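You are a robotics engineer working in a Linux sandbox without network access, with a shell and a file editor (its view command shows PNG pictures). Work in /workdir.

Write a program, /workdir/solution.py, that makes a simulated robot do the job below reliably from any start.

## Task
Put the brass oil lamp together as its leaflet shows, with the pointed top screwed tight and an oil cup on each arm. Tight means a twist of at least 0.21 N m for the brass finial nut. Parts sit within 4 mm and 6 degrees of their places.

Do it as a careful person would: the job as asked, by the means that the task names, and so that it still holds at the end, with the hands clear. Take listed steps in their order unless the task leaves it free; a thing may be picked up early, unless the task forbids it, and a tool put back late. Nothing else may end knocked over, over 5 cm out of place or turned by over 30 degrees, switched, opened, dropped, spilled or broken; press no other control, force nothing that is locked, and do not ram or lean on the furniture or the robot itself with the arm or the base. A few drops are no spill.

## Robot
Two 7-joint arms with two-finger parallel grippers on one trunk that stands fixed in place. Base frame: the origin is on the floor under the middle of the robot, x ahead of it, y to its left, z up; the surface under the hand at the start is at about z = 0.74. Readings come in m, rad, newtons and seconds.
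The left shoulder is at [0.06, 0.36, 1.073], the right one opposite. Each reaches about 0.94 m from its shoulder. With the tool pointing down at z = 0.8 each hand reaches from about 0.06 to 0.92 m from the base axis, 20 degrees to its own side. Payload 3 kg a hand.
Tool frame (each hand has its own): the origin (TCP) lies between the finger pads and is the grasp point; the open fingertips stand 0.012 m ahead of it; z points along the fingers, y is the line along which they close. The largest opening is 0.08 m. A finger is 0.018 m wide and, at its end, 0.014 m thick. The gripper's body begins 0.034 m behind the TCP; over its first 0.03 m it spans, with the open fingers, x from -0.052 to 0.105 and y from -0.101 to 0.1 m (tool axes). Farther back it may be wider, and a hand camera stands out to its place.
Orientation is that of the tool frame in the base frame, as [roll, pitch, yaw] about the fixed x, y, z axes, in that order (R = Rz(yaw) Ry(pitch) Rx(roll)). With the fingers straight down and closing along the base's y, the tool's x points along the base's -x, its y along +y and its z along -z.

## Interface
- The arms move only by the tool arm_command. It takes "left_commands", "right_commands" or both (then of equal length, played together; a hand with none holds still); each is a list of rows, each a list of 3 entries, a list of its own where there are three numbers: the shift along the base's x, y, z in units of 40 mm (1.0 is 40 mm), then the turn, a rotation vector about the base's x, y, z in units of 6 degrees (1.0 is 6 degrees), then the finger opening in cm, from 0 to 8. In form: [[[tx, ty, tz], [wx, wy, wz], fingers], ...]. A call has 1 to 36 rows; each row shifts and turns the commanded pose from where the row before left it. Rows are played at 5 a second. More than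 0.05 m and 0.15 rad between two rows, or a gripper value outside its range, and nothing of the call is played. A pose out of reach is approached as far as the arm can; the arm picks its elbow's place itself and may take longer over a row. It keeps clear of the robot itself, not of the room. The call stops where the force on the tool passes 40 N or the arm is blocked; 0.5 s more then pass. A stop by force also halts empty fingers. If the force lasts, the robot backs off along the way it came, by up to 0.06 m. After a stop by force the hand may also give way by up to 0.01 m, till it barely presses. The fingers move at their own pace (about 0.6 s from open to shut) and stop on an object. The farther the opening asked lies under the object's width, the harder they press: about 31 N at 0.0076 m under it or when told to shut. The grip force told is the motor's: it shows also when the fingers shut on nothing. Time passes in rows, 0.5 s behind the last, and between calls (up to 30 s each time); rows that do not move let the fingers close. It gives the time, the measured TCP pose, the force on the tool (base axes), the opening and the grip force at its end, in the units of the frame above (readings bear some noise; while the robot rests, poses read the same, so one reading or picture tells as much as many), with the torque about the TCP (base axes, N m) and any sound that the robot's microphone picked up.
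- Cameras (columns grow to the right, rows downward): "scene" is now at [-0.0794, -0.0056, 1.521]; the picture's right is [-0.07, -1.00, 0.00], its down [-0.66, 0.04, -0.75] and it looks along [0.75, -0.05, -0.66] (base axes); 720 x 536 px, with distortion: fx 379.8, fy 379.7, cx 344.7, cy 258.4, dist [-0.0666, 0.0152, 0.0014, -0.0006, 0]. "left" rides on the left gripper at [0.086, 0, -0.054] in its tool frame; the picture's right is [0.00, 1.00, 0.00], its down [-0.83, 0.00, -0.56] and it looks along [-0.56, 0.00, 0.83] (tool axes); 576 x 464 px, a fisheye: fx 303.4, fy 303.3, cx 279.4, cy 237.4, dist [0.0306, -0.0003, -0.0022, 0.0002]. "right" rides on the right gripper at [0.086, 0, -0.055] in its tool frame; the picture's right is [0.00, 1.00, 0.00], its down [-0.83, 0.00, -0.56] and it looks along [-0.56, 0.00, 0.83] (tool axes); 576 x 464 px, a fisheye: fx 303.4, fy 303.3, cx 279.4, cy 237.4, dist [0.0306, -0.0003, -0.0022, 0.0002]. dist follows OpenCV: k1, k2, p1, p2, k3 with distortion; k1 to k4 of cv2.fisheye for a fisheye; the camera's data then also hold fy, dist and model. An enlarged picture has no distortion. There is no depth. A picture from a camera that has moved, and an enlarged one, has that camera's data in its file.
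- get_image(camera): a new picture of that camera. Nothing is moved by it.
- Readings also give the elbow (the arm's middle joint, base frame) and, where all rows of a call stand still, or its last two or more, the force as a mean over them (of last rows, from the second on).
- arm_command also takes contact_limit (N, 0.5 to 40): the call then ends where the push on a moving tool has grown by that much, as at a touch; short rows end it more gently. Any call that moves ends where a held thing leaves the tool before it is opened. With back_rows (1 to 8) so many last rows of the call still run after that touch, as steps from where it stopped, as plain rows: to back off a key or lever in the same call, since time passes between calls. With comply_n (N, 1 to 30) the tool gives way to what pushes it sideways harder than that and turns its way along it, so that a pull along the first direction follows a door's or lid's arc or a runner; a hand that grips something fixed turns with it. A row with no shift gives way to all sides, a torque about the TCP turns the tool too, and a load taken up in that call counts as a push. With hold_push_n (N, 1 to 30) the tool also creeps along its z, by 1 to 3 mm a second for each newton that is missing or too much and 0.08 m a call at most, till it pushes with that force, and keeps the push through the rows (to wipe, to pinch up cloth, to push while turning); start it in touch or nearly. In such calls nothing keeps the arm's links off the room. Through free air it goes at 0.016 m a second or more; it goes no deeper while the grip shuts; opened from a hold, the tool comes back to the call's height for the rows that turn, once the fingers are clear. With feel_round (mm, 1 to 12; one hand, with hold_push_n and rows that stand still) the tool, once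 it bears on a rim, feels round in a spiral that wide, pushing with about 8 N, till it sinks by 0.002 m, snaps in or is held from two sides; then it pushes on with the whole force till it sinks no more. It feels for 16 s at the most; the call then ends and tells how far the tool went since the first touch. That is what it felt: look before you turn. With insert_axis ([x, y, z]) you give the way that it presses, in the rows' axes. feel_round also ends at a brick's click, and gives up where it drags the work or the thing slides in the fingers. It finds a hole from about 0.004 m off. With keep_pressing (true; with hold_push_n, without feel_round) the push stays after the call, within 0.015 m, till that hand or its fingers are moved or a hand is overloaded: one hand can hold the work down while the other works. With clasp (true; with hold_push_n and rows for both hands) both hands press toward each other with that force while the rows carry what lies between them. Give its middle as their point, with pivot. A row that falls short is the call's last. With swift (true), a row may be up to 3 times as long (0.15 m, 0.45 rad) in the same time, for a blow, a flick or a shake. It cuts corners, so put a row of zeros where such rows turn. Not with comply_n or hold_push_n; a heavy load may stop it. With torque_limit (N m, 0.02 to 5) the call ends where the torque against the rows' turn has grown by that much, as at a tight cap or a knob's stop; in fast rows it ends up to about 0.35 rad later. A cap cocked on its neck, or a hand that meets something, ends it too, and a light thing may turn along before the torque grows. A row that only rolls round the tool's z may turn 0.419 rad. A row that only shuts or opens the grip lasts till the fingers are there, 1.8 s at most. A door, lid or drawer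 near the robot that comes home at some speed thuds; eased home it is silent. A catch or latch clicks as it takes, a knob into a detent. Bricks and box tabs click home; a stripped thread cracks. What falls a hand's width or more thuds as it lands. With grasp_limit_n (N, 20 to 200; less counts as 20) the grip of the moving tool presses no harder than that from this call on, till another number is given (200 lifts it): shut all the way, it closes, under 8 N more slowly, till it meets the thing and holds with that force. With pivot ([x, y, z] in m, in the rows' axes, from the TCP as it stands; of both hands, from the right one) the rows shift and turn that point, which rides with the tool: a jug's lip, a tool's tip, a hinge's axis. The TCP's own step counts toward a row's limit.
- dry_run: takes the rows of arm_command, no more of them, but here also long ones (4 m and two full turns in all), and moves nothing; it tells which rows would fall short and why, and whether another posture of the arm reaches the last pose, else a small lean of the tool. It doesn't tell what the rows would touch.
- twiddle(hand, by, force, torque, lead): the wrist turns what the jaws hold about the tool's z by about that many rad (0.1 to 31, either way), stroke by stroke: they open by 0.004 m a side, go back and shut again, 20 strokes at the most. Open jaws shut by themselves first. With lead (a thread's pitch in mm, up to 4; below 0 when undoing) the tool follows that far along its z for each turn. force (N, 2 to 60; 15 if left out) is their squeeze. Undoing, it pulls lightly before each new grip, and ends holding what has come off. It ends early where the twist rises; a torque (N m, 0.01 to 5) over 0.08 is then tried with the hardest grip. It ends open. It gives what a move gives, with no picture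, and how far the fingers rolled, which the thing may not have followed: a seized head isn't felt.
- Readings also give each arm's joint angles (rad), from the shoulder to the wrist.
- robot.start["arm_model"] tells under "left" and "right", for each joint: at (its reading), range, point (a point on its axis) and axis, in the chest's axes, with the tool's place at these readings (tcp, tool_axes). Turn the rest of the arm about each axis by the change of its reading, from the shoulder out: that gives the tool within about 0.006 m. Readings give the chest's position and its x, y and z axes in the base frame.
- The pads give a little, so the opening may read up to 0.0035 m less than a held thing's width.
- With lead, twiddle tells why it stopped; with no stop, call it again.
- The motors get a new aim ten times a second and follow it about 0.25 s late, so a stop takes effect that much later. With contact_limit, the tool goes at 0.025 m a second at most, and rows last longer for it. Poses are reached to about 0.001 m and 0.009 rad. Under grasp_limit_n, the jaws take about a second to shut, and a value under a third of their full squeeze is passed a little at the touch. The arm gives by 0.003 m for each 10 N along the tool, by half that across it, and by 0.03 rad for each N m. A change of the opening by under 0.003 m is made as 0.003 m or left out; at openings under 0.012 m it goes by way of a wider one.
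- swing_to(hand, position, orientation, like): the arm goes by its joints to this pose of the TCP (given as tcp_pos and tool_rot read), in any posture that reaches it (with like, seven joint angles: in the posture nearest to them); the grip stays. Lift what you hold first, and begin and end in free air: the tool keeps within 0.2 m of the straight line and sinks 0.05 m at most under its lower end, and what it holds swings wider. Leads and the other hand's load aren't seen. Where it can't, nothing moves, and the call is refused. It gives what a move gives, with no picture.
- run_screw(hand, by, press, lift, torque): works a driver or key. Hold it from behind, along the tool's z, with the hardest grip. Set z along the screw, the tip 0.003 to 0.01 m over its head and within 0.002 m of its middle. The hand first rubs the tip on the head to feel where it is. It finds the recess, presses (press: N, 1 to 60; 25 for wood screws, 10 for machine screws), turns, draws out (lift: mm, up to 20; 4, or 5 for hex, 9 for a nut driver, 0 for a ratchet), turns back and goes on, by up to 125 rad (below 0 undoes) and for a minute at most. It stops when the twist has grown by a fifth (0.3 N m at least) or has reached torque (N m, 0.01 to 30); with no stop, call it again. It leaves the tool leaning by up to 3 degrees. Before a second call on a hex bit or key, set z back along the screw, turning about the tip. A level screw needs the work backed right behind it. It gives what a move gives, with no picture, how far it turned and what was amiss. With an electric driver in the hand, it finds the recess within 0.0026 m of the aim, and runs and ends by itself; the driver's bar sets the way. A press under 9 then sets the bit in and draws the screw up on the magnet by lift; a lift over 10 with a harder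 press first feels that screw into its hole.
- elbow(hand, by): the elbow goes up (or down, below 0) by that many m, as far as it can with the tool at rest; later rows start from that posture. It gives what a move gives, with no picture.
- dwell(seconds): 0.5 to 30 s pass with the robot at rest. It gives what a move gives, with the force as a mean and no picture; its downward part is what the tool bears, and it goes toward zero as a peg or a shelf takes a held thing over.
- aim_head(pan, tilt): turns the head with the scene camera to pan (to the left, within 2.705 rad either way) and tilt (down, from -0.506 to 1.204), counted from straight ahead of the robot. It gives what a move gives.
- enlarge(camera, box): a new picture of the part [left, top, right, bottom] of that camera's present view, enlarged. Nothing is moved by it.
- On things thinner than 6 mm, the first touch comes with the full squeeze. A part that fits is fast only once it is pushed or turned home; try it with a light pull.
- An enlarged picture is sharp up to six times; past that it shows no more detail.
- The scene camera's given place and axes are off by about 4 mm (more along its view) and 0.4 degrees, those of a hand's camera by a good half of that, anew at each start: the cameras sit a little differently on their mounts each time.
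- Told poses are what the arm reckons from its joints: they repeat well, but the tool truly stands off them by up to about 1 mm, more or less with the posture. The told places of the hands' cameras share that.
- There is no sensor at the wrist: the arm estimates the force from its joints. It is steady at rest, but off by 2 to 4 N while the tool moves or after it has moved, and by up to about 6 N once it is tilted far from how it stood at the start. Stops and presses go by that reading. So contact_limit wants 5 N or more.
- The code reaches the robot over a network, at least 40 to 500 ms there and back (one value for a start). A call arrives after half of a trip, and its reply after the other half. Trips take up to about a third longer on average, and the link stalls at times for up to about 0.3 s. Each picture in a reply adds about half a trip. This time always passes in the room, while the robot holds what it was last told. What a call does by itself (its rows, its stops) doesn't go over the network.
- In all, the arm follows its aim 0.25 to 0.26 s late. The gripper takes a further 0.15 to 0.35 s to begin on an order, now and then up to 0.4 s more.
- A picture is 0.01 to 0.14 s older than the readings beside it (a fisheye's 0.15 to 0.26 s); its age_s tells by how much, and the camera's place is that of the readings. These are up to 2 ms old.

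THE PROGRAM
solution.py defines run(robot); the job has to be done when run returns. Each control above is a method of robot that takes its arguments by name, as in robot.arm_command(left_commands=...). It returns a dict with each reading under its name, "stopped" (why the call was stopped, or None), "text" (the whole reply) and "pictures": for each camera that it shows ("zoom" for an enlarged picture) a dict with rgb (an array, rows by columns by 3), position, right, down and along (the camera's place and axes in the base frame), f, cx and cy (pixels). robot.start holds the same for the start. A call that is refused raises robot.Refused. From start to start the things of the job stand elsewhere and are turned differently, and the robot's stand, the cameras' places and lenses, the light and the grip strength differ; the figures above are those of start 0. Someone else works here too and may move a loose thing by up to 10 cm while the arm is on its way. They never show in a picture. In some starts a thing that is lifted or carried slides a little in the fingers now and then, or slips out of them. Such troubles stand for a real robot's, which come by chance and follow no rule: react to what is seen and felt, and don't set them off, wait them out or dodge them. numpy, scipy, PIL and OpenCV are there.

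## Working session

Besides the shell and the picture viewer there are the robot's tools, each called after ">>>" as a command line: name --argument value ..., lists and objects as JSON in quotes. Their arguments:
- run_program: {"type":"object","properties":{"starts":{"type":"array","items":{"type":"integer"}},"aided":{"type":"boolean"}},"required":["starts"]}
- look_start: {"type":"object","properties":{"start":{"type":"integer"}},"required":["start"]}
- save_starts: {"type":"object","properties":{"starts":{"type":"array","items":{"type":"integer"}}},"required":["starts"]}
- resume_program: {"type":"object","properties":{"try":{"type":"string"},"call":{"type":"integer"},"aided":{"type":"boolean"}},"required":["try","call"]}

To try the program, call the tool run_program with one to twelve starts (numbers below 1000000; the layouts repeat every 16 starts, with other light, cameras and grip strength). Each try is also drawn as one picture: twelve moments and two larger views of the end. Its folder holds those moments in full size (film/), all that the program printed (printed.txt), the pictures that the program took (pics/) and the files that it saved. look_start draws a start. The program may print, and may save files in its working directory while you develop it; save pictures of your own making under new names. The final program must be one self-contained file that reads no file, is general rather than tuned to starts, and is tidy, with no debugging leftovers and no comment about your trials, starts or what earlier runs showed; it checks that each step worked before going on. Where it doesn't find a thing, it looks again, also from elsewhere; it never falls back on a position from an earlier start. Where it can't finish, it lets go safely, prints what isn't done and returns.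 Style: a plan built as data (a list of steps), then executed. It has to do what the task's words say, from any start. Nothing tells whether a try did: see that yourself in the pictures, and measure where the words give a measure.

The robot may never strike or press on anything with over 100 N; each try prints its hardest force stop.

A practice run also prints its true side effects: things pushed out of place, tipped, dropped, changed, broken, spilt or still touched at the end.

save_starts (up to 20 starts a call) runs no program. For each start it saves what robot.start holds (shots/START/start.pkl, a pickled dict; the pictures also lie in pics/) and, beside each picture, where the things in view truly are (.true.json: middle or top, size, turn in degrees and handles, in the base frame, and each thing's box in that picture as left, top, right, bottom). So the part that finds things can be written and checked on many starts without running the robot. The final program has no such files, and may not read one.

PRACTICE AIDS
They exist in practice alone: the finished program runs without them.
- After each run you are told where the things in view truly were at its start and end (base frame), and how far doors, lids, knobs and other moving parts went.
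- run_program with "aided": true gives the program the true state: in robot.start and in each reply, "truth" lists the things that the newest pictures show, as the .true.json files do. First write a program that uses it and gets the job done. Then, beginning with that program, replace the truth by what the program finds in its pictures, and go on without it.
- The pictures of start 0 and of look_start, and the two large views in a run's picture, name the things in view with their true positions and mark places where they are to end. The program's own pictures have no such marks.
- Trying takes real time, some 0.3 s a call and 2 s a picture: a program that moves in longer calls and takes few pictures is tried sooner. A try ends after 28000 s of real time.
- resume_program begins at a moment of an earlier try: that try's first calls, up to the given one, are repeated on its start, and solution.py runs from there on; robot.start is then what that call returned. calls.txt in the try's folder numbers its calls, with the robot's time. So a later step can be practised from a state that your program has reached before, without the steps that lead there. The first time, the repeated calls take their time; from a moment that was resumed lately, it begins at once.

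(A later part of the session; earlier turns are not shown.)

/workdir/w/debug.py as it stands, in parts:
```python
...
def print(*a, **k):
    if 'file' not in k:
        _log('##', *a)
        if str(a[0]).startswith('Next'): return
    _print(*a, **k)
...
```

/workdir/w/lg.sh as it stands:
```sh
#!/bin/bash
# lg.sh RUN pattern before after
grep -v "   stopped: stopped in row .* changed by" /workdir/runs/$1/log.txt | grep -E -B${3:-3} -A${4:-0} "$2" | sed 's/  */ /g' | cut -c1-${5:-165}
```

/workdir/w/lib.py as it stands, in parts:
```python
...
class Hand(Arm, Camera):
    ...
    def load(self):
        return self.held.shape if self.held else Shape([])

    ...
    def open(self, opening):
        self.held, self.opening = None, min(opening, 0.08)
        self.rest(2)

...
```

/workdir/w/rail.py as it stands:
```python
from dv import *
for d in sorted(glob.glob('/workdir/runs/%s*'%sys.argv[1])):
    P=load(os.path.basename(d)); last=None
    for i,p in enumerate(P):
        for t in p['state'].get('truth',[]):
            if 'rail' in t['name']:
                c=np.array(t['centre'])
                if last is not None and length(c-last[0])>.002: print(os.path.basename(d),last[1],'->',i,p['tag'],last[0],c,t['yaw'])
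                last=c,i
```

>>> run_program --starts '[308,311,315,316,317,319,306,304,305,313]' --aided true

```text
start 308: the program ran to its end; ended at 1650 s after 680 calls; force stops 0; side effects: none; picture: runs/028_start308/film.png
truly, at the start (base frame, m): brass lamp foot middle [0.8, -0.068, 0.859], turned -87.0 degrees; brass bell collar middle [0.731, 0.056, 0.753], turned 44.0 degrees; brass drip dish middle [0.87, 0.108, 0.753], turned 31.0 degrees; brass vase stem middle [0.781, 0.267, 0.765], turned 104.0 degrees; copper ball bead middle [0.571, -0.036, 0.753], turned 160.0 degrees; five-armed brass bracket middle [0.763, -0.312, 0.752], turned -121.0 degrees; copper reel stem middle [0.565, 0.287, 0.756], turned -60.0 degrees; brass oil cup middle [0.588, 0.094, 0.755], turned 10.0 degrees; brass oil cup middle [0.611, -0.168, 0.758], turned -179.0 degrees; brass oil cup middle [0.541, -0.191, 0.755], turned -179.0 degrees; brass oil cup middle [0.558, -0.449, 0.755], turned -170.0 degrees; brass oil cup middle [0.712, -0.458, 0.755], turned -84.0 degrees; brass finial nut middle [0.713, 0.235, 0.752], turned 111.0 degrees; drilled cup rail middle [0.611, -0.24, 0.747], turned -89.0 degrees; oil lamp leaflet middle [1.055, -0.233, 0.873], turned -82.0 degrees
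truly, at the end (base frame, m): brass lamp foot middle [0.661, -0.006, 0.859], turned -99.0 degrees; brass bell collar middle [0.661, -0.006, 0.795], turned 11.0 degrees; brass drip dish middle [0.662, -0.006, 0.821], turned 10.0 degrees; brass vase stem middle [0.66, -0.005, 0.859], turned 53.0 degrees; copper ball bead middle [0.66, -0.005, 0.897], turned 159.0 degrees; five-armed brass bracket middle [0.667, -0.009, 0.922], turned -122.0 degrees; copper reel stem middle [0.661, -0.005, 0.95], turned -86.0 degrees; brass oil cup middle [0.588, 0.094, 0.755], turned 10.0 degrees; brass oil cup middle [0.611, -0.168, 0.758], turned -179.0 degrees; brass oil cup middle [0.541, -0.191, 0.755], turned -179.0 degrees; brass oil cup middle [0.558, -0.449, 0.755], turned -170.0 degrees; brass oil cup middle [0.712, -0.458, 0.755], turned -84.0 degrees; brass finial nut middle [0.661, -0.006, 0.992], turned 37.0 degrees
Setback: the finial is not tight yet.
Setback: the finial is not tight yet.
Setback: the finial is not tight yet.
Setback: the finial is not tight yet.
Setback: the finial is not tight yet.
Setback: the finial is not tight yet.
Not done: screw the finial tight; put oil cup 1 on its arm; put oil cup 2 on its arm; put oil cup 3 on its arm; put oil cup 4 on its arm; put oil cup 5 on its arm; stand back and check the lamp.

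start 311: the program ran to its end; ended at 1014 s after 357 calls; force stops 0; side effects: none; picture: runs/028_start311/film.png
truly, at the start (base frame, m): brass lamp foot middle [0.753, 0.054, 0.859], turned -160.0 degrees; brass bell collar middle [0.798, 0.427, 0.753], turned 60.0 degrees; brass drip dish middle [0.701, 0.231, 0.753], turned -100.0 degrees; brass vase stem middle [0.586, 0.304, 0.765], turned -73.0 degrees; copper ball bead middle [0.587, 0.111, 0.753], turned 86.0 degrees; five-armed brass bracket middle [0.817, -0.154, 0.752], turned -91.0 degrees; copper reel stem middle [0.707, 0.38, 0.756], turned 132.0 degrees; brass oil cup middle [0.557, -0.031, 0.755], turned -179.0 degrees; brass oil cup middle [0.551, -0.197, 0.755], turned 24.0 degrees; brass oil cup middle [0.643, -0.404, 0.755], turned -172.0 degrees; brass oil cup middle [0.623, -0.202, 0.758], turned 180.0 degrees; brass oil cup middle [0.792, -0.331, 0.755], turned 168.0 degrees; brass finial nut middle [0.943, 0.28, 0.752], turned 78.0 degrees; drilled cup rail middle [0.623, -0.13, 0.747], turned -90.0 degrees
truly, at the end (base frame, m): brass lamp foot middle [0.697, 0.131, 0.859], turned -157.0 degrees; brass drip dish middle [0.697, 0.131, 0.821], turned -154.0 degrees; brass vase stem middle [0.697, 0.132, 0.859], turned -69.0 degrees; copper ball bead middle [0.697, 0.132, 0.897], turned 101.0 degrees; five-armed brass bracket middle [0.704, 0.132, 0.922], turned -82.0 degrees; copper reel stem middle [0.697, 0.132, 0.95], turned 83.0 degrees; brass oil cup middle [0.758, 0.14, 0.926], turned -179.0 degrees; brass oil cup middle [0.725, 0.076, 0.926], turned 10.0 degrees; brass oil cup middle [0.642, 0.161, 0.926], turned 158.0 degrees; brass oil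 cup middle [0.708, 0.193, 0.926], turned 150.0 degrees; brass oil cup middle [0.653, 0.088, 0.926], turned -147.0 degrees; brass finial nut middle [0.697, 0.131, 0.992], turned 129.0 degrees
The lamp is assembled.

start 315: the program ran to its end; ended at 1102 s after 387 calls; force stops 0; side effects: none; picture: runs/028_start315/film.png
truly, at the start (base frame, m): brass lamp foot middle [0.754, 0.063, 0.859], turned 173.0 degrees; brass bell collar middle [0.55, 0.095, 0.753], turned 93.0 degrees; brass drip dish middle [0.918, 0.229, 0.753], turned -106.0 degrees; brass vase stem middle [0.652, 0.179, 0.765], turned -144.0 degrees; copper ball bead middle [0.726, 0.217, 0.753], turned -56.0 degrees; five-armed brass bracket middle [0.739, -0.113, 0.752], turned 3.0 degrees; copper reel stem middle [0.664, 0.296, 0.756], turned -46.0 degrees; brass oil cup middle [0.623, 0.021, 0.758], turned -179.0 degrees; brass oil cup middle [0.638, 0.094, 0.755], turned 12.0 degrees; brass oil cup middle [0.55, 0.003, 0.755], turned -33.0 degrees; brass oil cup middle [0.754, -0.309, 0.755], turned 92.0 degrees; brass oil cup middle [0.543, -0.284, 0.755], turned -67.0 degrees; brass finial nut middle [0.741, 0.428, 0.752], turned -158.0 degrees; drilled cup rail middle [0.626, -0.123, 0.747], turned -89.0 degrees
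truly, at the end (base frame, m): brass lamp foot middle [0.721, 0.166, 0.859], turned 172.0 degrees; brass drip dish middle [0.721, 0.165, 0.821], turned 160.0 degrees; brass vase stem middle [0.72, 0.166, 0.859], turned -97.0 degrees; copper ball bead middle [0.72, 0.166, 0.897], turned -68.0 degrees; five-armed brass bracket middle [0.715, 0.169, 0.922], turned 69.0 degrees; copper reel stem middle [0.72, 0.166, 0.95], turned -67.0 degrees; brass oil cup middle [0.723, 0.228, 0.926], turned -13.0 degrees; brass oil cup middle [0.755, 0.114, 0.926], turned -4.0 degrees; brass oil cup middle [0.78, 0.183, 0.926], turned -18.0 degrees; brass oil cup middle [0.682, 0.118, 0.926], turned 110.0 degrees; brass oil cup middle [0.663, 0.188, 0.926], turned -43.0 degrees; brass finial nut middle [0.721, 0.166, 0.992], turned 45.0 degrees
The lamp is assembled.

start 316: the program ran to its end; ended at 1057 s after 346 calls; force stops 0; side effects: none; picture: runs/028_start316/film.png
truly, at the start (base frame, m): brass lamp foot middle [0.735, -0.005, 0.859], turned 179.0 degrees; brass bell collar middle [0.591, 0.066, 0.753], turned -140.0 degrees; brass drip dish middle [0.819, 0.167, 0.753], turned 89.0 degrees; brass vase stem middle [0.623, 0.162, 0.765], turned -149.0 degrees; copper ball bead middle [0.868, 0.274, 0.753], turned 55.0 degrees; five-armed brass bracket middle [0.757, -0.261, 0.752], turned -34.0 degrees; copper reel stem middle [0.729, 0.211, 0.756], turned 88.0 degrees; brass oil cup middle [0.712, 0.108, 0.755], turned 96.0 degrees; brass oil cup middle [0.542, -0.264, 0.755], turned 167.0 degrees; brass oil cup middle [0.553, -0.2, 0.755], turned -175.0 degrees; brass oil cup middle [0.616, -0.24, 0.758], turned 180.0 degrees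; brass oil cup middle [0.846, -0.067, 0.755], turned -8.0 degrees; brass finial nut middle [0.551, 0.226, 0.752], turned -169.0 degrees; drilled cup rail middle [0.617, -0.168, 0.747], turned -90.0 degrees; oil lamp leaflet middle [1.005, -0.124, 0.873], turned -89.0 degrees
truly, at the end (base frame, m): brass lamp foot middle [0.742, -0.107, 0.859], turned 175.0 degrees; brass bell collar middle [0.742, -0.107, 0.795], turned -131.0 degrees; brass drip dish middle [0.743, -0.107, 0.821], turned 110.0 degrees; brass vase stem middle [0.742, -0.107, 0.859], turned -172.0 degrees; copper ball bead middle [0.742, -0.107, 0.897], turned 6.0 degrees; five-armed brass bracket middle [0.749, -0.108, 0.922], turned -105.0 degrees; copper reel stem middle [0.742, -0.107, 0.95], turned 67.0 degrees; brass oil cup middle [0.776, -0.055, 0.926], turned 37.0 degrees; brass oil cup middle [0.704, -0.059, 0.926], turned -179.0 degrees; brass oil cup middle [0.685, -0.129, 0.926], turned 169.0 degrees; brass oil cup middle [0.802, -0.123, 0.926], turned 100.0 degrees; brass oil cup middle [0.846, -0.067, 0.755], turned -8.0 degrees; brass finial nut middle [0.742, -0.107, 0.992], turned 135.0 degrees
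Setback: the oil cup slipped out of the fingers.
Setback: the oil cup is out of reach.
Setback: the oil cup is out of reach.
Setback: the oil cup is out of reach.
Setback: the oil cup is out of reach.
Setback: the oil cup is out of reach.
Setback: the oil cup is out of reach.
Not done: put oil cup 5 on its arm; stand back and check the lamp.

start 317: the program ran to its end; ended at 1295 s after 515 calls; force stops 0; side effects: none; picture: runs/028_start317/film.png
truly, at the start (base frame, m): brass lamp foot middle [0.776, -0.076, 0.859], turned 92.0 degrees; brass bell collar middle [0.643, -0.019, 0.753], turned -49.0 degrees; brass drip dish middle [0.87, 0.144, 0.753], turned 110.0 degrees; brass vase stem middle [0.578, 0.204, 0.765], turned 60.0 degrees; copper ball bead middle [0.716, 0.164, 0.753], turned 142.0 degrees; five-armed brass bracket middle [0.758, -0.252, 0.752], turned -70.0 degrees; copper reel stem middle [0.867, 0.301, 0.756], turned 92.0 degrees; brass oil cup middle [0.591, 0.06, 0.755], turned -1.0 degrees; brass oil cup middle [0.567, -0.021, 0.755], turned -158.0 degrees; brass oil cup middle [0.62, -0.262, 0.758], turned 177.0 degrees; brass oil cup middle [0.537, -0.317, 0.755], turned -45.0 degrees; brass oil cup middle [0.74, -0.386, 0.755], turned 64.0 degrees; brass finial nut middle [0.691, 0.284, 0.752], turned 146.0 degrees; drilled cup rail middle [0.62, -0.262, 0.747], turned -93.0 degrees
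truly, at the end (base frame, m): brass lamp foot middle [0.678, -0.015, 0.859], turned 82.0 degrees; brass bell collar middle [0.678, -0.015, 0.795], turned -47.0 degrees; brass drip dish middle [0.678, -0.016, 0.821], turned 87.0 degrees; brass vase stem middle [0.678, -0.015, 0.859], turned 28.0 degrees; copper ball bead middle [0.678, -0.015, 0.897], turned 137.0 degrees; five-armed brass bracket middle [0.683, -0.011, 0.922], turned -46.0 degrees; copper reel stem middle [0.678, -0.015, 0.95], turned 73.0 degrees; brass oil cup middle [0.652, 0.041, 0.926], turned -16.0 degrees; brass oil cup middle [0.667, -0.076, 0.926], turned -84.0 degrees; brass oil cup middle [0.733, -0.045, 0.926], turned 86.0 degrees; brass oil cup middle [0.724, 0.027, 0.926], turned 0.0 degrees; brass oil cup middle [0.617, -0.023, 0.926], turned 77.0 degrees; brass finial nut middle [0.678, -0.015, 0.992], turned 136.0 degrees
Setback: the finial is not tight yet.
Setback: the finial is not tight yet.
The lamp is assembled.

start 319: the program ran to its end; ended at 1109 s after 357 calls; force stops 0; side effects: none; picture: runs/028_start319/film.png
truly, at the start (base frame, m): brass lamp foot middle [0.744, -0.075, 0.859], turned 84.0 degrees; brass bell collar middle [0.686, 0.07, 0.753], turned 89.0 degrees; brass drip dish middle [0.891, 0.125, 0.753], turned -160.0 degrees; brass vase stem middle [0.591, 0.143, 0.765], turned 0.0 degrees; copper ball bead middle [0.724, 0.25, 0.753], turned -122.0 degrees; five-armed brass bracket middle [0.761, -0.342, 0.752], turned -173.0 degrees; copper reel stem middle [0.811, 0.284, 0.756], turned 12.0 degrees; brass oil cup middle [0.723, -0.194, 0.755], turned -158.0 degrees; brass oil cup middle [0.86, -0.228, 0.755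], turned 175.0 degrees; brass oil cup middle [0.632, -0.224, 0.758], turned 179.0 degrees; brass oil cup middle [0.554, -0.085, 0.755], turned 27.0 degrees; brass oil cup middle [0.617, -0.441, 0.755], turned 86.0 degrees; brass finial nut middle [0.766, 0.089, 0.752], turned 117.0 degrees; drilled cup rail middle [0.632, -0.224, 0.747], turned -91.0 degrees
truly, at the end (base frame, m): brass lamp foot middle [0.745, -0.075, 0.859], turned 84.0 degrees; brass bell collar middle [0.745, -0.076, 0.795], turned 29.0 degrees; brass drip dish middle [0.746, -0.075, 0.821], turned 142.0 degrees; brass vase stem middle [0.745, -0.075, 0.859], turned -23.0 degrees; copper ball bead middle [0.746, -0.075, 0.897], turned -158.0 degrees; five-armed brass bracket middle [0.746, -0.081, 0.922], turned -173.0 degrees; copper reel stem middle [0.746, -0.075, 0.95], turned -22.0 degrees; brass oil cup middle [0.776, -0.02, 0.926], turned 23.0 degrees; brass oil cup middle [0.807, -0.086, 0.926], turned -110.0 degrees; brass oil cup middle [0.69, -0.102, 0.926], turned 134.0 degrees; brass oil cup middle [0.703, -0.03, 0.926], turned 12.0 degrees; brass oil cup middle [0.754, -0.136, 0.926], turned 103.0 degrees; brass finial nut middle [0.745, -0.075, 0.992], turned 102.0 degrees
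The lamp is assembled.

start 306: the program ran to its end; ended at 1106 s after 343 calls; force stops 0; side effects: none; picture: runs/028_start306/film.png
truly, at the start (base frame, m): brass lamp foot middle [0.792, -0.156, 0.859], turned 135.0 degrees; brass bell collar middle [0.413, 0.009, 0.753], turned 126.0 degrees; brass drip dish middle [0.747, 0.081, 0.753], turned 55.0 degrees; brass vase stem middle [0.502, -0.103, 0.765], turned 166.0 degrees; copper ball bead middle [0.628, -0.185, 0.753], turned -16.0 degrees; five-armed brass bracket middle [0.918, -0.284, 0.752], turned 64.0 degrees; copper reel stem middle [0.604, -0.086, 0.756], turned 130.0 degrees; brass oil cup middle [0.78, -0.426, 0.755], turned -119.0 degrees; brass oil cup middle [0.686, -0.365, 0.755], turned 15.0 degrees; brass oil cup middle [0.814, -0.361, 0.758], turned -135.0 degrees; brass oil cup middle [0.648, -0.298, 0.755], turned -70.0 degrees; brass oil cup middle [0.838, -0.481, 0.755], turned 16.0 degrees; brass finial nut middle [0.638, 0.232, 0.752], turned 135.0 degrees; drilled cup rail middle [0.814, -0.361, 0.747], turned -45.0 degrees
truly, at the end (base frame, m): brass lamp foot middle [0.717, -0.102, 0.859], turned 127.0 degrees; brass bell collar middle [0.717, -0.101, 0.795], turned -76.0 degrees; brass drip dish middle [0.718, -0.101, 0.821], turned 60.0 degrees; brass vase stem middle [0.717, -0.101, 0.859], turned -139.0 degrees; copper ball bead middle [0.717, -0.101, 0.897], turned -42.0 degrees; five-armed brass bracket middle [0.714, -0.096, 0.922], turned 28.0 degrees; copper reel stem middle [0.717, -0.101, 0.95], turned 89.0 degrees; brass oil cup middle [0.709, -0.163, 0.926], turned -29.0 degrees; brass oil cup middle [0.76, -0.056, 0.926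], turned -60.0 degrees; brass oil cup middle [0.687, -0.047, 0.926], turned -180.0 degrees; brass oil cup middle [0.772, -0.128, 0.926], turned -100.0 degrees; brass oil cup middle [0.656, -0.112, 0.926], turned 30.0 degrees; brass finial nut middle [0.717, -0.102, 0.992], turned 113.0 degrees
The lamp is assembled.

start 304: the program ran to its end; ended at 978 s after 343 calls; force stops 0; side effects: none; picture: runs/028_start304/film.png
truly, at the start (base frame, m): brass lamp foot middle [0.765, -0.045, 0.859], turned 180.0 degrees; brass bell collar middle [0.699, 0.067, 0.753], turned 27.0 degrees; brass drip dish middle [0.831, 0.131, 0.753], turned -160.0 degrees; brass vase stem middle [0.592, 0.187, 0.765], turned -59.0 degrees; copper ball bead middle [0.859, 0.305, 0.753], turned -3.0 degrees; five-armed brass bracket middle [0.775, -0.241, 0.752], turned -25.0 degrees; copper reel stem middle [0.549, 0.253, 0.756], turned 105.0 degrees; brass oil cup middle [0.61, -0.002, 0.755], turned -160.0 degrees; brass oil cup middle [0.555, -0.342, 0.755], turned 90.0 degrees; brass oil cup middle [0.549, -0.122, 0.755], turned 147.0 degrees; brass oil cup middle [0.616, -0.492, 0.755], turned -25.0 degrees; brass oil cup middle [0.729, -0.399, 0.755], turned 37.0 degrees; brass finial nut middle [0.562, 0.326, 0.752], turned 144.0 degrees; drilled cup rail middle [0.62, -0.231, 0.747], turned -90.0 degrees
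truly, at the end (base frame, m): brass lamp foot middle [0.681, 0.101, 0.859], turned 169.0 degrees; brass drip dish middle [0.681, 0.1, 0.821], turned 180.0 degrees; brass vase stem middle [0.681, 0.101, 0.859], turned -79.0 degrees; copper ball bead middle [0.681, 0.101, 0.897], turned -35.0 degrees; five-armed brass bracket middle [0.685, 0.106, 0.922], turned -34.0 degrees; copper reel stem middle [0.681, 0.101, 0.95], turned 85.0 degrees; brass oil cup middle [0.742, 0.084, 0.926], turned -100.0 degrees; brass oil cup middle [0.643, 0.15, 0.926], turned -150.0 degrees; brass oil cup middle [0.716, 0.152, 0.926], turned -173.0 degrees; brass oil cup middle [0.623, 0.08, 0.926], turned 17.0 degrees; brass oil cup middle [0.684, 0.039, 0.926], turned 127.0 degrees; brass finial nut middle [0.681, 0.101, 0.992], turned 3.0 degrees
Setback: the bracket slipped out of the fingers.
The lamp is assembled.

start 305: the program ran to its end; ended at 494 s after 171 calls; force stops 0; side effects: none; picture: runs/028_start305/film.png
truly, at the start (base frame, m): brass lamp foot middle [0.765, -0.045, 0.859], turned 180.0 degrees; brass bell collar middle [0.656, 0.246, 0.753], turned 101.0 degrees; brass drip dish middle [0.708, 0.106, 0.753], turned 173.0 degrees; brass vase stem middle [0.681, 0.317, 0.765], turned 48.0 degrees; copper ball bead middle [0.669, 0.005, 0.753], turned -92.0 degrees; five-armed brass bracket middle [0.837, -0.305, 0.752], turned -174.0 degrees; copper reel stem middle [0.875, 0.041, 0.756], turned -26.0 degrees; brass oil cup middle [0.573, 0.028, 0.755], turned -89.0 degrees; brass oil cup middle [0.725, -0.171, 0.755], turned -155.0 degrees; brass oil cup middle [0.721, -0.318, 0.755], turned 79.0 degrees; brass oil cup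 middle [0.546, -0.199, 0.755], turned -120.0 degrees; brass oil cup middle [0.628, -0.459, 0.755], turned -153.0 degrees; brass finial nut middle [0.82, 0.222, 0.752], turned 78.0 degrees; drilled cup rail middle [0.62, -0.231, 0.747], turned -90.0 degrees
truly, at the end (base frame, m): brass lamp foot middle [0.68, 0.12, 0.859], turned -176.0 degrees; brass bell collar middle [0.68, 0.119, 0.795], turned 72.0 degrees; brass drip dish middle [0.68, 0.12, 0.821], turned 147.0 degrees; brass vase stem middle [0.679, 0.12, 0.859], turned 6.0 degrees; copper ball bead middle [0.679, 0.12, 0.897], turned -87.0 degrees; five-armed brass bracket middle [0.684, 0.115, 0.922], turned -143.0 degrees; copper reel stem middle [0.875, 0.041, 0.756], turned -26.0 degrees; brass oil cup middle [0.573, 0.028, 0.755], turned -89.0 degrees; brass oil cup middle [0.725, -0.171, 0.755], turned -155.0 degrees; brass oil cup middle [0.721, -0.318, 0.755], turned 79.0 degrees; brass oil cup middle [0.546, -0.199, 0.755], turned -120.0 degrees; brass oil cup middle [0.628, -0.459, 0.755], turned -153.0 degrees; brass finial nut middle [0.82, 0.222, 0.752], turned 78.0 degrees
Setback: the right hand has no free way.
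Setback: the right hand has no free way.
Setback: the right hand has no free way.
Setback: the right hand has no free way.
Setback: the right hand has no free way.
Setback: the right hand has no free way.
Not done: put the reel stem on the rod; put the finial on the rod; screw the finial tight; put oil cup 1 on its arm; put oil cup 2 on its arm; put oil cup 3 on its arm; put oil cup 4 on its arm; put oil cup 5 on its arm; stand back and check the lamp.

start 313: the program ran to its end; ended at 1036 s after 348 calls; force stops 0; side effects: none; picture: runs/028_start313/film.png
truly, at the start (base frame, m): brass lamp foot middle [0.748, 0.014, 0.859], turned -1.0 degrees; brass bell collar middle [0.671, 0.266, 0.753], turned -14.0 degrees; brass drip dish middle [0.787, 0.207, 0.753], turned 168.0 degrees; brass vase stem middle [0.59, 0.161, 0.765], turned -1.0 degrees; copper ball bead middle [0.946, 0.388, 0.753], turned 162.0 degrees; five-armed brass bracket middle [0.747, -0.25, 0.752], turned -179.0 degrees; copper reel stem middle [0.684, 0.396, 0.756], turned -152.0 degrees; brass oil cup middle [0.559, -0.191, 0.755], turned -80.0 degrees; brass oil cup middle [0.574, 0.097, 0.755], turned -78.0 degrees; brass oil cup middle [0.551, -0.275, 0.755], turned 167.0 degrees; brass oil cup middle [0.776, -0.116, 0.755], turned 27.0 degrees; brass oil cup middle [0.697, -0.119, 0.755], turned 110.0 degrees; brass finial nut middle [0.741, 0.317, 0.752], turned 128.0 degrees; drilled cup rail middle [0.62, -0.131, 0.747], turned -90.0 degrees
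truly, at the end (base frame, m): brass lamp foot middle [0.706, 0.121, 0.859], turned -13.0 degrees; brass drip dish middle [0.707, 0.12, 0.821], turned 144.0 degrees; brass vase stem middle [0.707, 0.121, 0.859], turned -24.0 degrees; copper ball bead middle [0.707, 0.121, 0.897], turned 37.0 degrees; five-armed brass bracket middle [0.711, 0.116, 0.922], turned -143.0 degrees; copper reel stem middle [0.707, 0.121, 0.95], turned 174.0 degrees; brass oil cup middle [0.765, 0.14, 0.926], turned -95.0 degrees; brass oil cup middle [0.744, 0.071, 0.926], turned -47.0 degrees; brass oil cup middle [0.648, 0.139, 0.926], turned -178.0 degrees; brass oil cup middle [0.672, 0.07, 0.926], turned 42.0 degrees; brass oil cup middle [0.706, 0.183, 0.926], turned 21.0 degrees; brass finial nut middle [0.706, 0.121, 0.992], turned 139.0 degrees
The lamp is assembled.
```

```bash
cd /workdir/w && ls ../runs | grep 028 | tr '\n' ' '; echo; ./lg.sh 028_start308 'screw the finial' 0 75 190 | head -80
```

```text
028_start304 028_start305 028_start306 028_start308 028_start311 028_start313 028_start315 028_start316 028_start317 028_start319 
 574.8 c213 p59 ## Next: screw the finial tight.
 576.3 c214 p59 ELBOW left 0.01441984303888443 [ 0.1 0.4 0.5 1.6 -0.2 1. 0.1]
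 581.6 c215 p59 move l (0.3601 0.5604 1.0802 y30 t-0.0) off [0.1 0.4 0.2] F [-1.7 -0.5 0.7] gap 0.0496 q [-0.5 -0.6 -0.1 2.6 -0.1 1.1 -0. ]
 587.2 c216 p59 move r (0.6579 -0.0092 1.0469 y54 t12.1) off [-0.2 0.3 -0. ] F [ 0.4 -0.2 -0.4] gap 0.0504 q [ 0.2 0.4 0.4 1.7 -0.1 0.9 -0.4]
 587.2 c217 p60 sight True [ 0.664 -0.003 0.74 ] yaw 51.6 sup 0.69 ERR [-0.7 -1.5 0. ] tt 0
 591.6 c218 p60 move r (0.6640 -0.0023 1.0164 y53 t0.1) off [-0.1 0.1 0.2] F [-0.4 0.3 -0.4] gap 0.0504
 593.8 c219 p60 move r (0.6640 -0.0023 0.9910 y54 t-0.2) off [-0.1 0.1 -0.2] F [-0.3 -0.4 1.2] gap 0.0504
 655.0 c220 p60 TXT fingers rolled: 16.005
 655.0 c220 p60 TXT strokes: 7
 715.6 c221 p60 TXT fingers rolled: 16.005
 715.6 c221 p60 TXT strokes: 7
 751.6 c222 p60 stopped: the twist at the wrist rose to the torque asked for
 751.6 c222 p60 TXT fingers rolled: 5.899
 751.6 c222 p60 TXT strokes: 5
 751.6 c222 p60 TXT stopped: the twist at the wrist rose to the torque asked for
 754.9 c224 p60 move r (0.6643 -0.0012 0.9811 y109 t-0.2) off [-0.4 0.1 -0. ] F [0. 0.8 0.3] gap 0.0428 q [ 0.2 0.6 0.4 1.5 -0.3 1.1 -1.2]
 756.6 c225 p60 shut 0.0296 21.2 [0. 0.7 0.4]
 758.9 c226 p60 move r (0.6645 -0.0017 0.9811 y98 t-0.0) off [ 0. -0.5 -0. ] F [0.2 0.1 0.6] gap 0.029
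 763.1 c229 p60 twist_held -0.009999999999999995
 764.8 c230 p60 shut 0.029 21.2 [ 0. -0.1 0.8]
 767.1 c231 p60 move r (0.6645 -0.0011 0.9811 y87 t-0.0) off [ 0. 0.6 -0. ] F [0.4 0.6 0.3] gap 0.0276
 771.3 c234 p60 twist_held 0.18
 773.2 c235 p60 shut 0.0276 20.9 [0.2 0.5 0.4]
 775.5 c236 p60 move r (0.6646 -0.0009 0.9810 y76 t-0.0) off [ 0.1 0.3 -0.1] F [0.3 1. 0.1] gap 0.0289
 779.7 c239 p60 twist_held 0.2
 781.4 c240 p60 shut 0.0289 20.8 [-0.4 0.6 -0.1]
 783.7 c241 p60 move r (0.6645 -0.0015 0.9810 y65 t0.1) off [ 0. -0.1 0. ] F [0.6 0.8 0.1] gap 0.0296
 787.8 c244 p60 twist_held 0.11
 789.5 c245 p60 shut 0.0296 21.4 [0.2 0.8 0.1]
 791.8 c246 p60 move r (0.6642 -0.0018 0.9809 y54 t0.2) off [-0.3 -0.3 -0.1] F [-0.6 0.9 -0.6] gap 0.0292
 796.0 c249 p60 twist_held -0.03
 797.6 c250 p60 shut 0.0292 21.2 [-0.1 0.9 -0.5]
 799.9 c251 p60 move r (0.6642 -0.0019 0.9811 y42 t0.1) off [-0.1 -0.2 0.2] F [-0.9 0.2 -0.5] gap 0.0278
 804.1 c254 p60 twist_held -0.06999999999999999
 806.0 c255 p60 shut 0.0278 21.1 [-0.5 0.4 -0.5]
 808.4 c256 p60 move r (0.6642 -0.0018 0.9811 y32 t0.1) off [0. 0.1 0. ] F [ 0.1 0.1 -0.9] gap 0.0287
 812.6 c259 p60 twist_held 0.19
 814.7 c260 p60 shut 0.0288 20.9 [ 0.2 0. -0.6]
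 817.0 c261 p60 move r (0.6644 -0.0016 0.9810 y21 t0.0) off [ 0.2 0.2 -0.1] F [-0.5 1.1 0. ] gap 0.0296
 821.2 c264 p60 twist_held 0.13
 822.9 c265 p60 shut 0.0296 21.3 [-0.4 1.3 0. ]
 825.2 c266 p60 move r (0.6643 -0.0016 0.9810 y10 t-0.0) off [-0.1 -0. 0. ] F [1.7 0.6 0.8] gap 0.0294
 829.4 c269 p60 twist_held 0.03
 831.1 c270 p60 shut 0.0294 20.9 [1.4 0.7 0.8]
 833.5 c271 p60 move r (0.6643 -0.0015 0.9809 y-2 t-0.0) off [-0. 0.1 -0.1] F [0.4 0.1 1. ] gap 0.028
 837.7 c274 p60 twist_held -0.09999999999999999
 839.4 c275 p60 shut 0.028 20.8 [0.6 0. 0.9]
 841.8 c276 p60 move r (0.6646 -0.0016 0.9809 y-12 t-0.0) off [ 0.4 -0.1 0. ] F [ 0.4 -0.7 0. ] gap 0.0286
 845.9 c279 p60 twist_held 0.16
 847.7 c280 p60 shut 0.0286 20.6 [ 0.3 -0.4 -0.1]
 850.0 c281 p60 move r (0.6645 -0.0015 0.9809 y-23 t-0.1) off [-0.1 0.1 -0. ] F [ 0.6 0.1 -0.3] gap 0.0295
 854.2 c284 p60 twist_held 0.17
 857.3 c285 p60 move r (0.6526 0.0036 1.0447 y-23 t12.1) off [ 0.3 -0.3 0.2] F [ 1.5 0.3 -0.7] gap 0.0415
 857.3 c286 p61 sight True [ 0.663 -0.001 0.74 ] yaw 51.1 sup 0.71 ERR [-1.9 -0.3 0. ] tt 0
 857.3 c286 p61 ## Setback: the finial is not tight yet.
 857.3 c286 p61 STAND_BACK 
 865.2 c288 p61 move r (0.3601 -0.5593 1.0798 y-30 t-0.2) off [ 0.1 0.7 -0.2] F [ 1.3 1.1 -0.3] gap 0.0515 q [ 0.1 -0.7 -0.6 2.6 -0.4 1.2 0.3]
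 866.6 c289 p61 ELBOW right 0.03254926443073835 [-0.3 -0.6 -0.3 2.6 -0.2 1.1 0.1]
 868.0 c290 p61 SWING_TO right [-0.5 -0.6 -0.1 2.6 -0.1 1.1 -0. ]
 868.0 c290 p61 SURVEY 
 869.2 c293 p63 sight True [ 0.664 -0.001 0.74 ] yaw 51.6 sup 0.61 ERR [-0.8 -0. 0. ] tt 0
 869.2 c293 p63 evidence finial 0.87 ERR [-0.8 -0. 0. ] tt 0
 869.2 c293 p63 evidence finial 0.87 ERR [-0.8 -0. 0. ] tt 0
 869.2 c294 p64 found oil cup [0.587 0.093] 0.72; oil cup [ 0.614 -0.169] 0.66; oil cup [ 0.543 -0.192] 0.65
 869.2 c295 p65 found oil cup [ 0.563 -0.452] 0.76; oil cup [ 0.543 -0.192] 0.74; oil cup [ 0.718 -0.46 ] 0.78; oil cup [ 0.614 -0.169] 0.66; oil cup [0.587 0.093] 0.78
 869.2 c295 p65 ## Next: screw the finial tight.
 890.0 c296 p65 move r (0.6581 -0.0086 1.0472 y54 t12.0) off [0. 0.8 0.3] F [ 0. -0.9 -1.1] gap 0.0515 q [ 0.2 0.4 0.4 1.7 -0.1 0.9 -0.4]
 890.0 c297 p66 sight True [ 0.665 -0.003 0.74 ] yaw 51.0 sup 0.67 ERR [-0.4 -1.6 0. ] tt 0
 894.3 c298 p66 move r (0.6644 -0.0037 1.0090 y54 t0.1) off [ 0.3 -0.9 0.1] F [0.7 1. 0. ] gap 0.0515
 896.4 c299 p66 move r (0.6639 -0.0031 0.9836 y54 t0.1) off [-0.2 -0.3 -0.3] F [ 0.3 -0.2 0. ] gap 0.0515
 908.9 c300 p66 stopped: the twist at the wrist rose to the torque asked for
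 908.9 c300 p66 TXT fingers rolled: 0.209
 908.9 c300 p66 TXT strokes: 2
 908.9 c300 p66 TXT stopped: the twist at the wrist rose to the torque asked for
 914.0 c302 p66 move r (0.6628 -0.0030 0.9830 y108 t-0.2) off [-0.1 -0.3 -0.5] F [0.5 0. 0.8] gap 0.042 q [ 0.2 0.6 0.5 1.5 -0.3 1.1 -1.2]
 915.8 c303 p66 shut 0.0296 20.8 [5.3 2.3 1. ]
 918.1 c304 p66 move r (0.6643 -0.0025 0.9828 y98 t0.2) off [-0.2 -0.1 -0.1] F [4.2 0.6 0.2] gap 0.0293
 922.4 c307 p66 twist_held 0.04000000000000001
 924.1 c308 p66 shut 0.0293 21.0 [ 4.4 1. -0.1]
 926.5 c309 p66 move r (0.6644 -0.0024 0.9832 y86 t-0.1) off [ 0. -0. 0.1] F [ 5.3 1.6 -0.2] gap 0.0278
```

```bash
cd /workdir/runs && for r in 024_* 028_*; do echo -n "$r: "; grep -E 'twist_held|screw the finial tight\.' $r/log.txt | awk '{if ($4=="twist_held") printf "%.2f ", $5; else printf "| "}'; echo; done; cd ../w; python3 rail.py 028
```

```text
024_start10: 
024_start104: | 0.43 0.05 -0.03 0.36 
024_start105: 
024_start107: 
024_start110: | 0.34 0.26 
024_start13: | -0.04 0.23 0.39 0.27 
024_start15: | -0.10 0.32 0.30 
024_start3: | -0.03 0.22 0.25 0.10 -0.05 0.31 
024_start4: | 0.07 0.28 0.19 0.20 -0.04 -0.05 0.22 0.13 -0.03 -0.04 0.26 
024_start5: | 0.26 0.39 
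028_start304: | 0.23 0.29 0.31 
028_start305: 
028_start306: | 0.16 -0.07 0.21 0.42 0.30 
028_start308: | -0.01 0.18 0.20 0.11 -0.03 -0.07 0.19 0.13 0.03 -0.10 0.16 0.17 | 0.04 -0.09 0.22 0.09 -0.01 -0.13 0.31 0.17 -0.02 -0.10 0.22 0.22 | 0.08 -0.03 0.20 0.14 0.06 -0.03 0.24 0.21 0.14 -0.04 0.25 0.14 | 0.12 -0.01 -0.05 0.18 0.11 0.05 -0.12 0.13 0.19 0.04 -0.13 0.19 | 0.11 0.02 -0.04 0.14 0.20 0.03 -0.07 0.16 0.16 0.09 -0.01 -0.05 | 0.15 0.08 0.02 -0.08 0.13 0.06 0.06 -0.17 0.23 0.09 0.05 -0.02 
028_start311: | 0.15 -0.04 0.28 0.34 
028_start313: | 0.05 0.31 0.37 
028_start315: | 0.17 0.03 -0.10 0.28 0.14 0.06 -0.06 0.19 0.18 0.10 -0.14 0.25 
028_start316: | -0.05 0.29 0.31 
028_start317: | -0.14 0.32 0.12 0.13 -0.08 -0.08 0.19 0.05 0.00 -0.22 0.13 0.14 | 0.03 -0.29 0.01 0.23 0.07 -0.03 0.23 0.15 0.06 -0.01 0.38 0.16 | 0.12 -0.05 0.21 0.03 0.15 0.02 -0.07 0.30 0.09 -0.04 -0.13 0.39 
028_start319: | 0.56 0.34 
```

```bash
cd /workdir/runs && for r in 024_* 028_*; do echo -n "$r: "; grep -E ' shut |screw the finial tight\.|oil cup 1' $r/log.txt | awk '{if ($4=="shut") printf "%.0f ", $6; else printf "| "}' | cut -c1-150; echo; done; grep -n -i -A12 'FINIAL =' ../w/src/20_shapes.py; grep -i -E 'twist|torque|tight|moving|went' 028_start308/printed.txt | head; ls 028_start308; sed -n 222,230p 028_start308/calls.txt | cut -c1-250
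```

```text
024_start10: 36 36 36 36 36 36 | 

024_start104: 35 35 35 35 35 35 35 35 35 35 | 35 34 34 35 | 35 36 35 35 35 

024_start105: 22 22 22 22 22 22 22 22 22 22 | 

024_start107: 35 35 27 | 

024_start110: 34 33 33 33 33 33 33 33 34 33 | 33 33 | 32 34 33 33 33 

024_start13: 29 29 29 29 29 29 29 29 30 | 29 29 29 30 | 29 29 28 29 28 

024_start15: 40 38 39 39 39 39 39 39 39 | 39 39 39 | 39 | 39 39 39 39 39 

024_start3: 24 24 24 24 24 24 24 24 24 | 24 24 24 24 24 24 | 24 23 24 24 24 

024_start4: 20 25 25 25 25 25 25 24 25 25 | 25 25 25 24 25 25 25 25 25 25 25 | 25 25 25 25 25 

024_start5: 21 27 28 27 27 27 27 27 27 28 | 27 28 | 27 27 27 27 27 

028_start304: 33 33 33 33 33 33 33 33 33 33 | 33 33 33 | 33 33 33 33 34 

028_start305: 35 35 35 35 35 35 | 

028_start306: 42 42 42 42 42 42 42 41 42 | 42 42 42 42 41 | 41 42 42 42 42 

028_start308: 21 21 20 21 21 21 21 21 21 | 21 21 21 21 21 21 21 21 21 21 21 21 | 21 21 22 21 21 21 21 21 21 21 21 21 | 21 21 21 21 21 21 21 21 21 21 22 21 | 21 21 2

028_start311: 31 30 31 32 31 30 31 31 31 31 | 30 31 31 31 | 32 31 31 31 31 

028_start313: 29 29 29 29 29 29 29 29 29 30 | 29 29 29 | 28 29 30 29 29 

028_start315: 25 25 25 25 26 25 25 25 25 25 | 25 24 25 24 25 25 25 25 25 25 25 25 | 25 25 25 25 25 

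028_start316: 26 25 26 26 26 26 25 27 26 | 26 26 26 | 26 26 26 26 26 

028_start317: 21 21 21 21 21 21 21 21 21 | 21 21 20 21 21 21 21 21 21 21 21 21 | 21 20 21 21 21 21 21 22 21 21 21 21 | 21 21 21 22 21 20 21 20 21 21 21 21 | 21 21 2

028_start319: 35 35 35 35 35 35 35 35 35 | 35 35 | 35 35 35 35 36 

208:FINIAL = Kind("finial", Turned([(0, 14), (4.2, 14), (4.2, 1.7), (6, 0), (11.5, 0), (14.5, 3.5),
209-                                (15, 17), (13, 17.5), (7, 21), (10, 25.5), (11.2, 31), (9.5, 35),
210-                                (5.5, 41), (3.7, 45), (0.4, 52), (0, 52)]), grip_z=18, width=30)
211-CUP = Kind("oil cup", Turned([(0, 0), (2.2, 0), (3.6, 2), (3.6, 11.6), (7.5, 11.8), (16.5, 17),
212-                              (20.5, 21), (21, 26), (21.2, 31.5), (19.2, 31.5), (18.5, 23),
213-                              (16, 19), (0, 19)]), grip_z=29, width=42, bearing_z=26)
214-KINDS = [FOOT, COLLAR, DISH, VASE, BEAD, BRACKET, REEL, FINIAL, CUP]
215-
216-
217-def hand_shape(gap):
218-    """The gripper and its camera in the tool frame, with the fingers a gap apart."""
219-    def box(centre, half, turn=(0, 0, 0)):
220-        return Box(*half), frame(np.array(centre) * MM, rot(np.array(turn) * DEG))
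Setback: the finial is not tight yet.
Setback: the finial is not tight yet.
Setback: the finial is not tight yet.
Setback: the finial is not tight yet.
Setback: the finial is not tight yet.
Setback: the finial is not tight yet.
Not done: screw the finial tight; put oil cup 1 on its arm; put oil cup 2 on its arm; put oil cup 3 on its arm; put oil cup 4 on its arm; put oil cup 5 on its arm; stand back and check the lamp.
calls.txt
film
film.png
log.txt
p.pkl
pics
printed.txt
solution.py
start.pkl
222 751.6 s twiddle
223 752.7 s arm_command
224 754.9 s arm_command
225 756.6 s arm_command
226 758.9 s arm_command
227 760.2 s arm_command
228 761.8 s arm_command
229 763.1 s arm_command
230 764.8 s arm_command
```

```bash
cd /workdir && python3 - <<'EOF'
import pickle
P=pickle.load(open('runs/028_start308/p.pkl','rb'))
for i,p in enumerate(P):
    if i>=59:
        T={t['name']:t for t in p['state']['truth']}
        if 'brass finial nut' in T and 'brass lamp foot' in T and p['cam']!='scene':
            print(i,p['call'],T['brass finial nut']['yaw'],T['brass lamp foot']['yaw'],T['brass finial nut']['centre'][2],end=' | ')
print(); print(T['brass finial nut'])
EOF
cat > solution.py <<'EOF'
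import numpy as np
def run(robot):
    H='right'
    def cmd(n,deg,g,**k):
        return robot.arm_command(right_commands=[[[0,0,0],[0,0,deg/6/n],g]]*n,**k)
    def yaw(r): return round(np.degrees(r['right_tool_rot'][2]),1)
    def tq(r): return r['right_ft_torque'][2]
    def truth():
        T={t['name']:t for t in robot.get_image(camera=H)['truth']}
        return T['brass finial nut']['yaw'],T.get('brass lamp foot',{}).get('yaw')
    r=cmd(3,0,4.2); print('start',yaw(r),tq(r),truth(),r['right_joint angles'][6])
    back=np.degrees(r['right_joint angles'][6]+1.2)
    r=cmd(12,back,4.2)
    for lim in (0.02,0.05,0.1):
        for n in (30,8):
            y0=yaw(r); r=cmd(n,-60,4.2,torque_limit=lim); d=(yaw(r)-y0+180)%360-180
            print('air',lim,n,bool(r['stopped']),round(d),tq(r),end='; '); r=cmd(8,-d,4.2)
    print()
    for lim,n in ((0.25,36),(0.3,36),(0.35,36),(0.4,36),(0.5,36),(0.3,10),(0.4,10),(0.5,10)):
        r0=cmd(3,0,0); y0=yaw(r0)
        r=cmd(n,-72,0,torque_limit=lim); d=(yaw(r)-y0+180)%360-180
        r2=cmd(3,0,0); r3=cmd(4,0,4.2); r3=cmd(4,0,4.2)
        print('grip',lim,n,'pre',tq(r0),r0['right_finger_gap'],(r['stopped'] or '')[:90],round(d),tq(r),tq(r2),tq(r3),r['right_finger_gap'],truth())
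        cmd(9,-d,4.2)
EOF
```

```text
59 213 82.0 -89.0 0.999 | 60 217 82.0 -89.0 0.999 | 61 286 62.0 -89.0 0.992 | 66 297 62.0 -89.0 0.992 | 67 364 60.0 -90.0 0.992 | 72 375 60.0 -90.0 0.992 | 73 442 53.0 -91.0 0.992 | 78 453 53.0 -91.0 0.992 | 79 520 46.0 -95.0 0.992 | 84 531 46.0 -95.0 0.992 | 85 598 43.0 -96.0 0.992 | 90 609 43.0 -96.0 0.992 | 91 676 37.0 -99.0 0.992 | 
{'name': 'brass finial nut', 'centre': [0.661, -0.006, 0.992], 'size': [0.03, 0.03, 0.052], 'yaw': 37.0, 'tilt': 0, 'foot_top_z': [0.966, 1.018]}
```

>>> resume_program --try "028_start308" --call 222 --aided true

```text
start 308: the program ran to its end; ended at 904 s after 71 calls; force stops 0; side effects: none; picture: runs/029_start308/film.png
truly, at the start (base frame, m): brass lamp foot middle [0.8, -0.068, 0.859], turned -87.0 degrees; brass bell collar middle [0.731, 0.056, 0.753], turned 44.0 degrees; brass drip dish middle [0.87, 0.108, 0.753], turned 31.0 degrees; brass vase stem middle [0.781, 0.267, 0.765], turned 104.0 degrees; copper ball bead middle [0.571, -0.036, 0.753], turned 160.0 degrees; five-armed brass bracket middle [0.763, -0.312, 0.752], turned -121.0 degrees; copper reel stem middle [0.565, 0.287, 0.756], turned -60.0 degrees; brass oil cup middle [0.588, 0.094, 0.755], turned 10.0 degrees; brass oil cup middle [0.611, -0.168, 0.758], turned -179.0 degrees; brass oil cup middle [0.541, -0.191, 0.755], turned -179.0 degrees; brass oil cup middle [0.558, -0.449, 0.755], turned -170.0 degrees; brass oil cup middle [0.712, -0.458, 0.755], turned -84.0 degrees; brass finial nut middle [0.713, 0.235, 0.752], turned 111.0 degrees; drilled cup rail middle [0.611, -0.24, 0.747], turned -89.0 degrees; oil lamp leaflet middle [1.055, -0.233, 0.873], turned -82.0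 degrees
truly, at the end (base frame, m): brass lamp foot middle [0.665, 0.0, 0.859], turned -91.0 degrees; brass bell collar middle [0.666, 0.0, 0.795], turned 19.0 degrees; brass drip dish middle [0.666, 0.0, 0.821], turned 18.0 degrees; brass vase stem middle [0.665, 0.0, 0.859], turned 61.0 degrees; copper ball bead middle [0.665, 0.0, 0.897], turned 167.0 degrees; five-armed brass bracket middle [0.671, -0.003, 0.922], turned -114.0 degrees; copper reel stem middle [0.665, 0.0, 0.95], turned -78.0 degrees; brass oil cup middle [0.588, 0.094, 0.755], turned 10.0 degrees; brass oil cup middle [0.611, -0.168, 0.758], turned -179.0 degrees; brass oil cup middle [0.541, -0.191, 0.755], turned -179.0 degrees; brass oil cup middle [0.558, -0.449, 0.755], turned -170.0 degrees; brass oil cup middle [0.712, -0.458, 0.755], turned -84.0 degrees; brass finial nut middle [0.665, 0.0, 0.992], turned 60.0 degrees; drilled cup rail middle [0.611, -0.24, 0.747], turned -89.0 degrees
start -94.0 -0.04 (65.0, -89.0) -0.848
air 0.02 30 True -7 -0.05; air 0.02 8 True -2 -0.07; air 0.05 30 True -18 -0.05; air 0.05 8 True -6 -0.06; air 0.1 30 False -60 0.03; air 0.1 8 True -20 0.03; 
grip 0.25 36 pre 0.11 0.0296 stopped in row 12 (right hand): the torque grew by the amount asked; the commanded pose is -20 0.07 0.08 -0.08 0.0278 (65.0, -89.0)
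grip 0.3 36 pre -0.07 0.0296 stopped in row 11 (right hand): the torque grew by the amount asked; the commanded pose is -18 0.09 0.01 -0.06 0.0276 (65.0, -89.0)
grip 0.35 36 pre 0.04 0.0295 stopped in row 35 (right hand): the torque grew by the amount asked; the commanded pose is -67 0.1 0.14 0.04 0.0282 (64.0, -89.0)
grip 0.4 36 pre 0.06 0.0296  -71 0.21 0.15 -0.05 0.0287 (63.0, -90.0)
grip 0.5 36 pre -0.1 0.0296 stopped in row 36 (right hand): the torque grew by the amount asked; the commanded pose is -69 0.08 0.12 0.01 0.0281 (61.0, -91.0)
grip 0.3 10 pre -0.04 0.0298 stopped in row 5 (right hand): the torque grew by the amount asked; the commanded pose is  -24 0.05 0.01 -0.13 0.028 (61.0, -91.0)
grip 0.4 10 pre -0.23 0.0298 stopped in row 5 (right hand): the torque grew by the amount asked; the commanded pose is  -22 0.21 0.17 0.04 0.0278 (61.0, -91.0)
grip 0.5 10 pre -0.03 0.0298  -72 0.26 0.13 -0.06 0.0286 (60.0, -91.0)
```

```bash
cd /workdir && grep -E 'rolled|twist at' runs/028_start306/log.txt | cut -c1-90; grep -h -A5 DRAW_LAMP runs/028_start30[48]/log.txt | grep -c . ; grep -h -A8 DRAW_LAMP runs/028_start30[468]/log.txt | grep -A1 shut | cut -c1-150
cat > solution.py <<'EOF'
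import numpy as np
def run(robot):
    H='right'
    def cmd(n,deg,g,**k):
        return robot.arm_command(right_commands=[[[0,0,0],[0,0,deg/6/n],g]]*n,**k)
    def yaw(r): return round(np.degrees(r['right_tool_rot'][2]),1)
    def tq(r): return r['right_ft_torque'][2]
    def truth():
        T={t['name']:t for t in robot.get_image(camera=H)['truth']}
        return int(T['brass finial nut']['yaw']),int(T['brass lamp foot']['yaw'])
    def avg(n=12):
        a=[tq(robot.dwell(seconds=0.5)) for _ in range(n)]; return '%.2f~%.2f'%(np.mean(a),np.std(a))
    print('rows',[tq(cmd(3,0,4.2)) for _ in range(10)])
    print('dwell.5',[tq(robot.dwell(seconds=0.5)) for _ in range(10)])
    print('dwell5',[tq(robot.dwell(seconds=5)) for _ in range(8)])
    r=robot.twiddle(hand=H,by=16,lead=1.25,torque=0.05); print(r['stopped'],r['text'][-200:].replace('\n',';'),truth())
    r=cmd(3,0,4.2); r=cmd(20,np.degrees(r['right_joint angles'][6]+1.2),4.2); print('open',avg())
    cmd(3,0,0); print('shut',avg(),truth())
    for i in range(24):
        r=cmd(3,-5,0); print(yaw(r),r['right_finger_gap'],tq(r),avg(8),truth(),end=' | ')
    cmd(3,0,4.2); print('open',avg(),truth())
EOF
grep -n 'THREAD_PITCH_MM' w/src/* | head -2
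```

```text
 685.6 c222 p50    TXT fingers rolled: 16.005
 751.7 c223 p50    TXT fingers rolled: 16.005
 790.8 c224 p50    stopped: the twist at the wrist rose to the torque asked for
 790.8 c224 p50    TXT fingers rolled: 5.917
 790.8 c224 p50    TXT stopped: the twist at the wrist rose to the torque asked for
27
 298.1 c122 p27   shut 0.0343 32.9 [ 0.4 -1.   0.7]
 307.2 c124 p27   move r (0.6818 0.1021 0.8539 y180 t-72.3) off [ 4.1 -3.8 -0.1] F [ 5.1 -9.5  1.9] gap 0.0343
--
 355.5 c125 p27   shut 0.0352 42.1 [-0.7 -1.9  0.3]
 361.2 c126 p27   move r (0.7164 -0.0993 0.8537 y120 t-72.2) off [ 2.9 -3.2 -0.3] F [ 7.5 -5.1 -0.7] gap 0.034
--
 360.5 c126 p37   shut 0.0365 21.0 [ 0.8 -1.2 -2.5]
 368.5 c127 p37   move r (0.6637 -0.0011 0.8542 y74 t65.9) off [ 1.2 -1.1  0.2] F [ 7.9 -3.9 -2.6] gap 0.0362
w/src/20_shapes.py:189:THREAD_PITCH_MM = 1.25
w/src/80_skills.py:426:            if self.link("twiddle", hand=hand.name, by=16, lead=THREAD_PITCH_MM,
```

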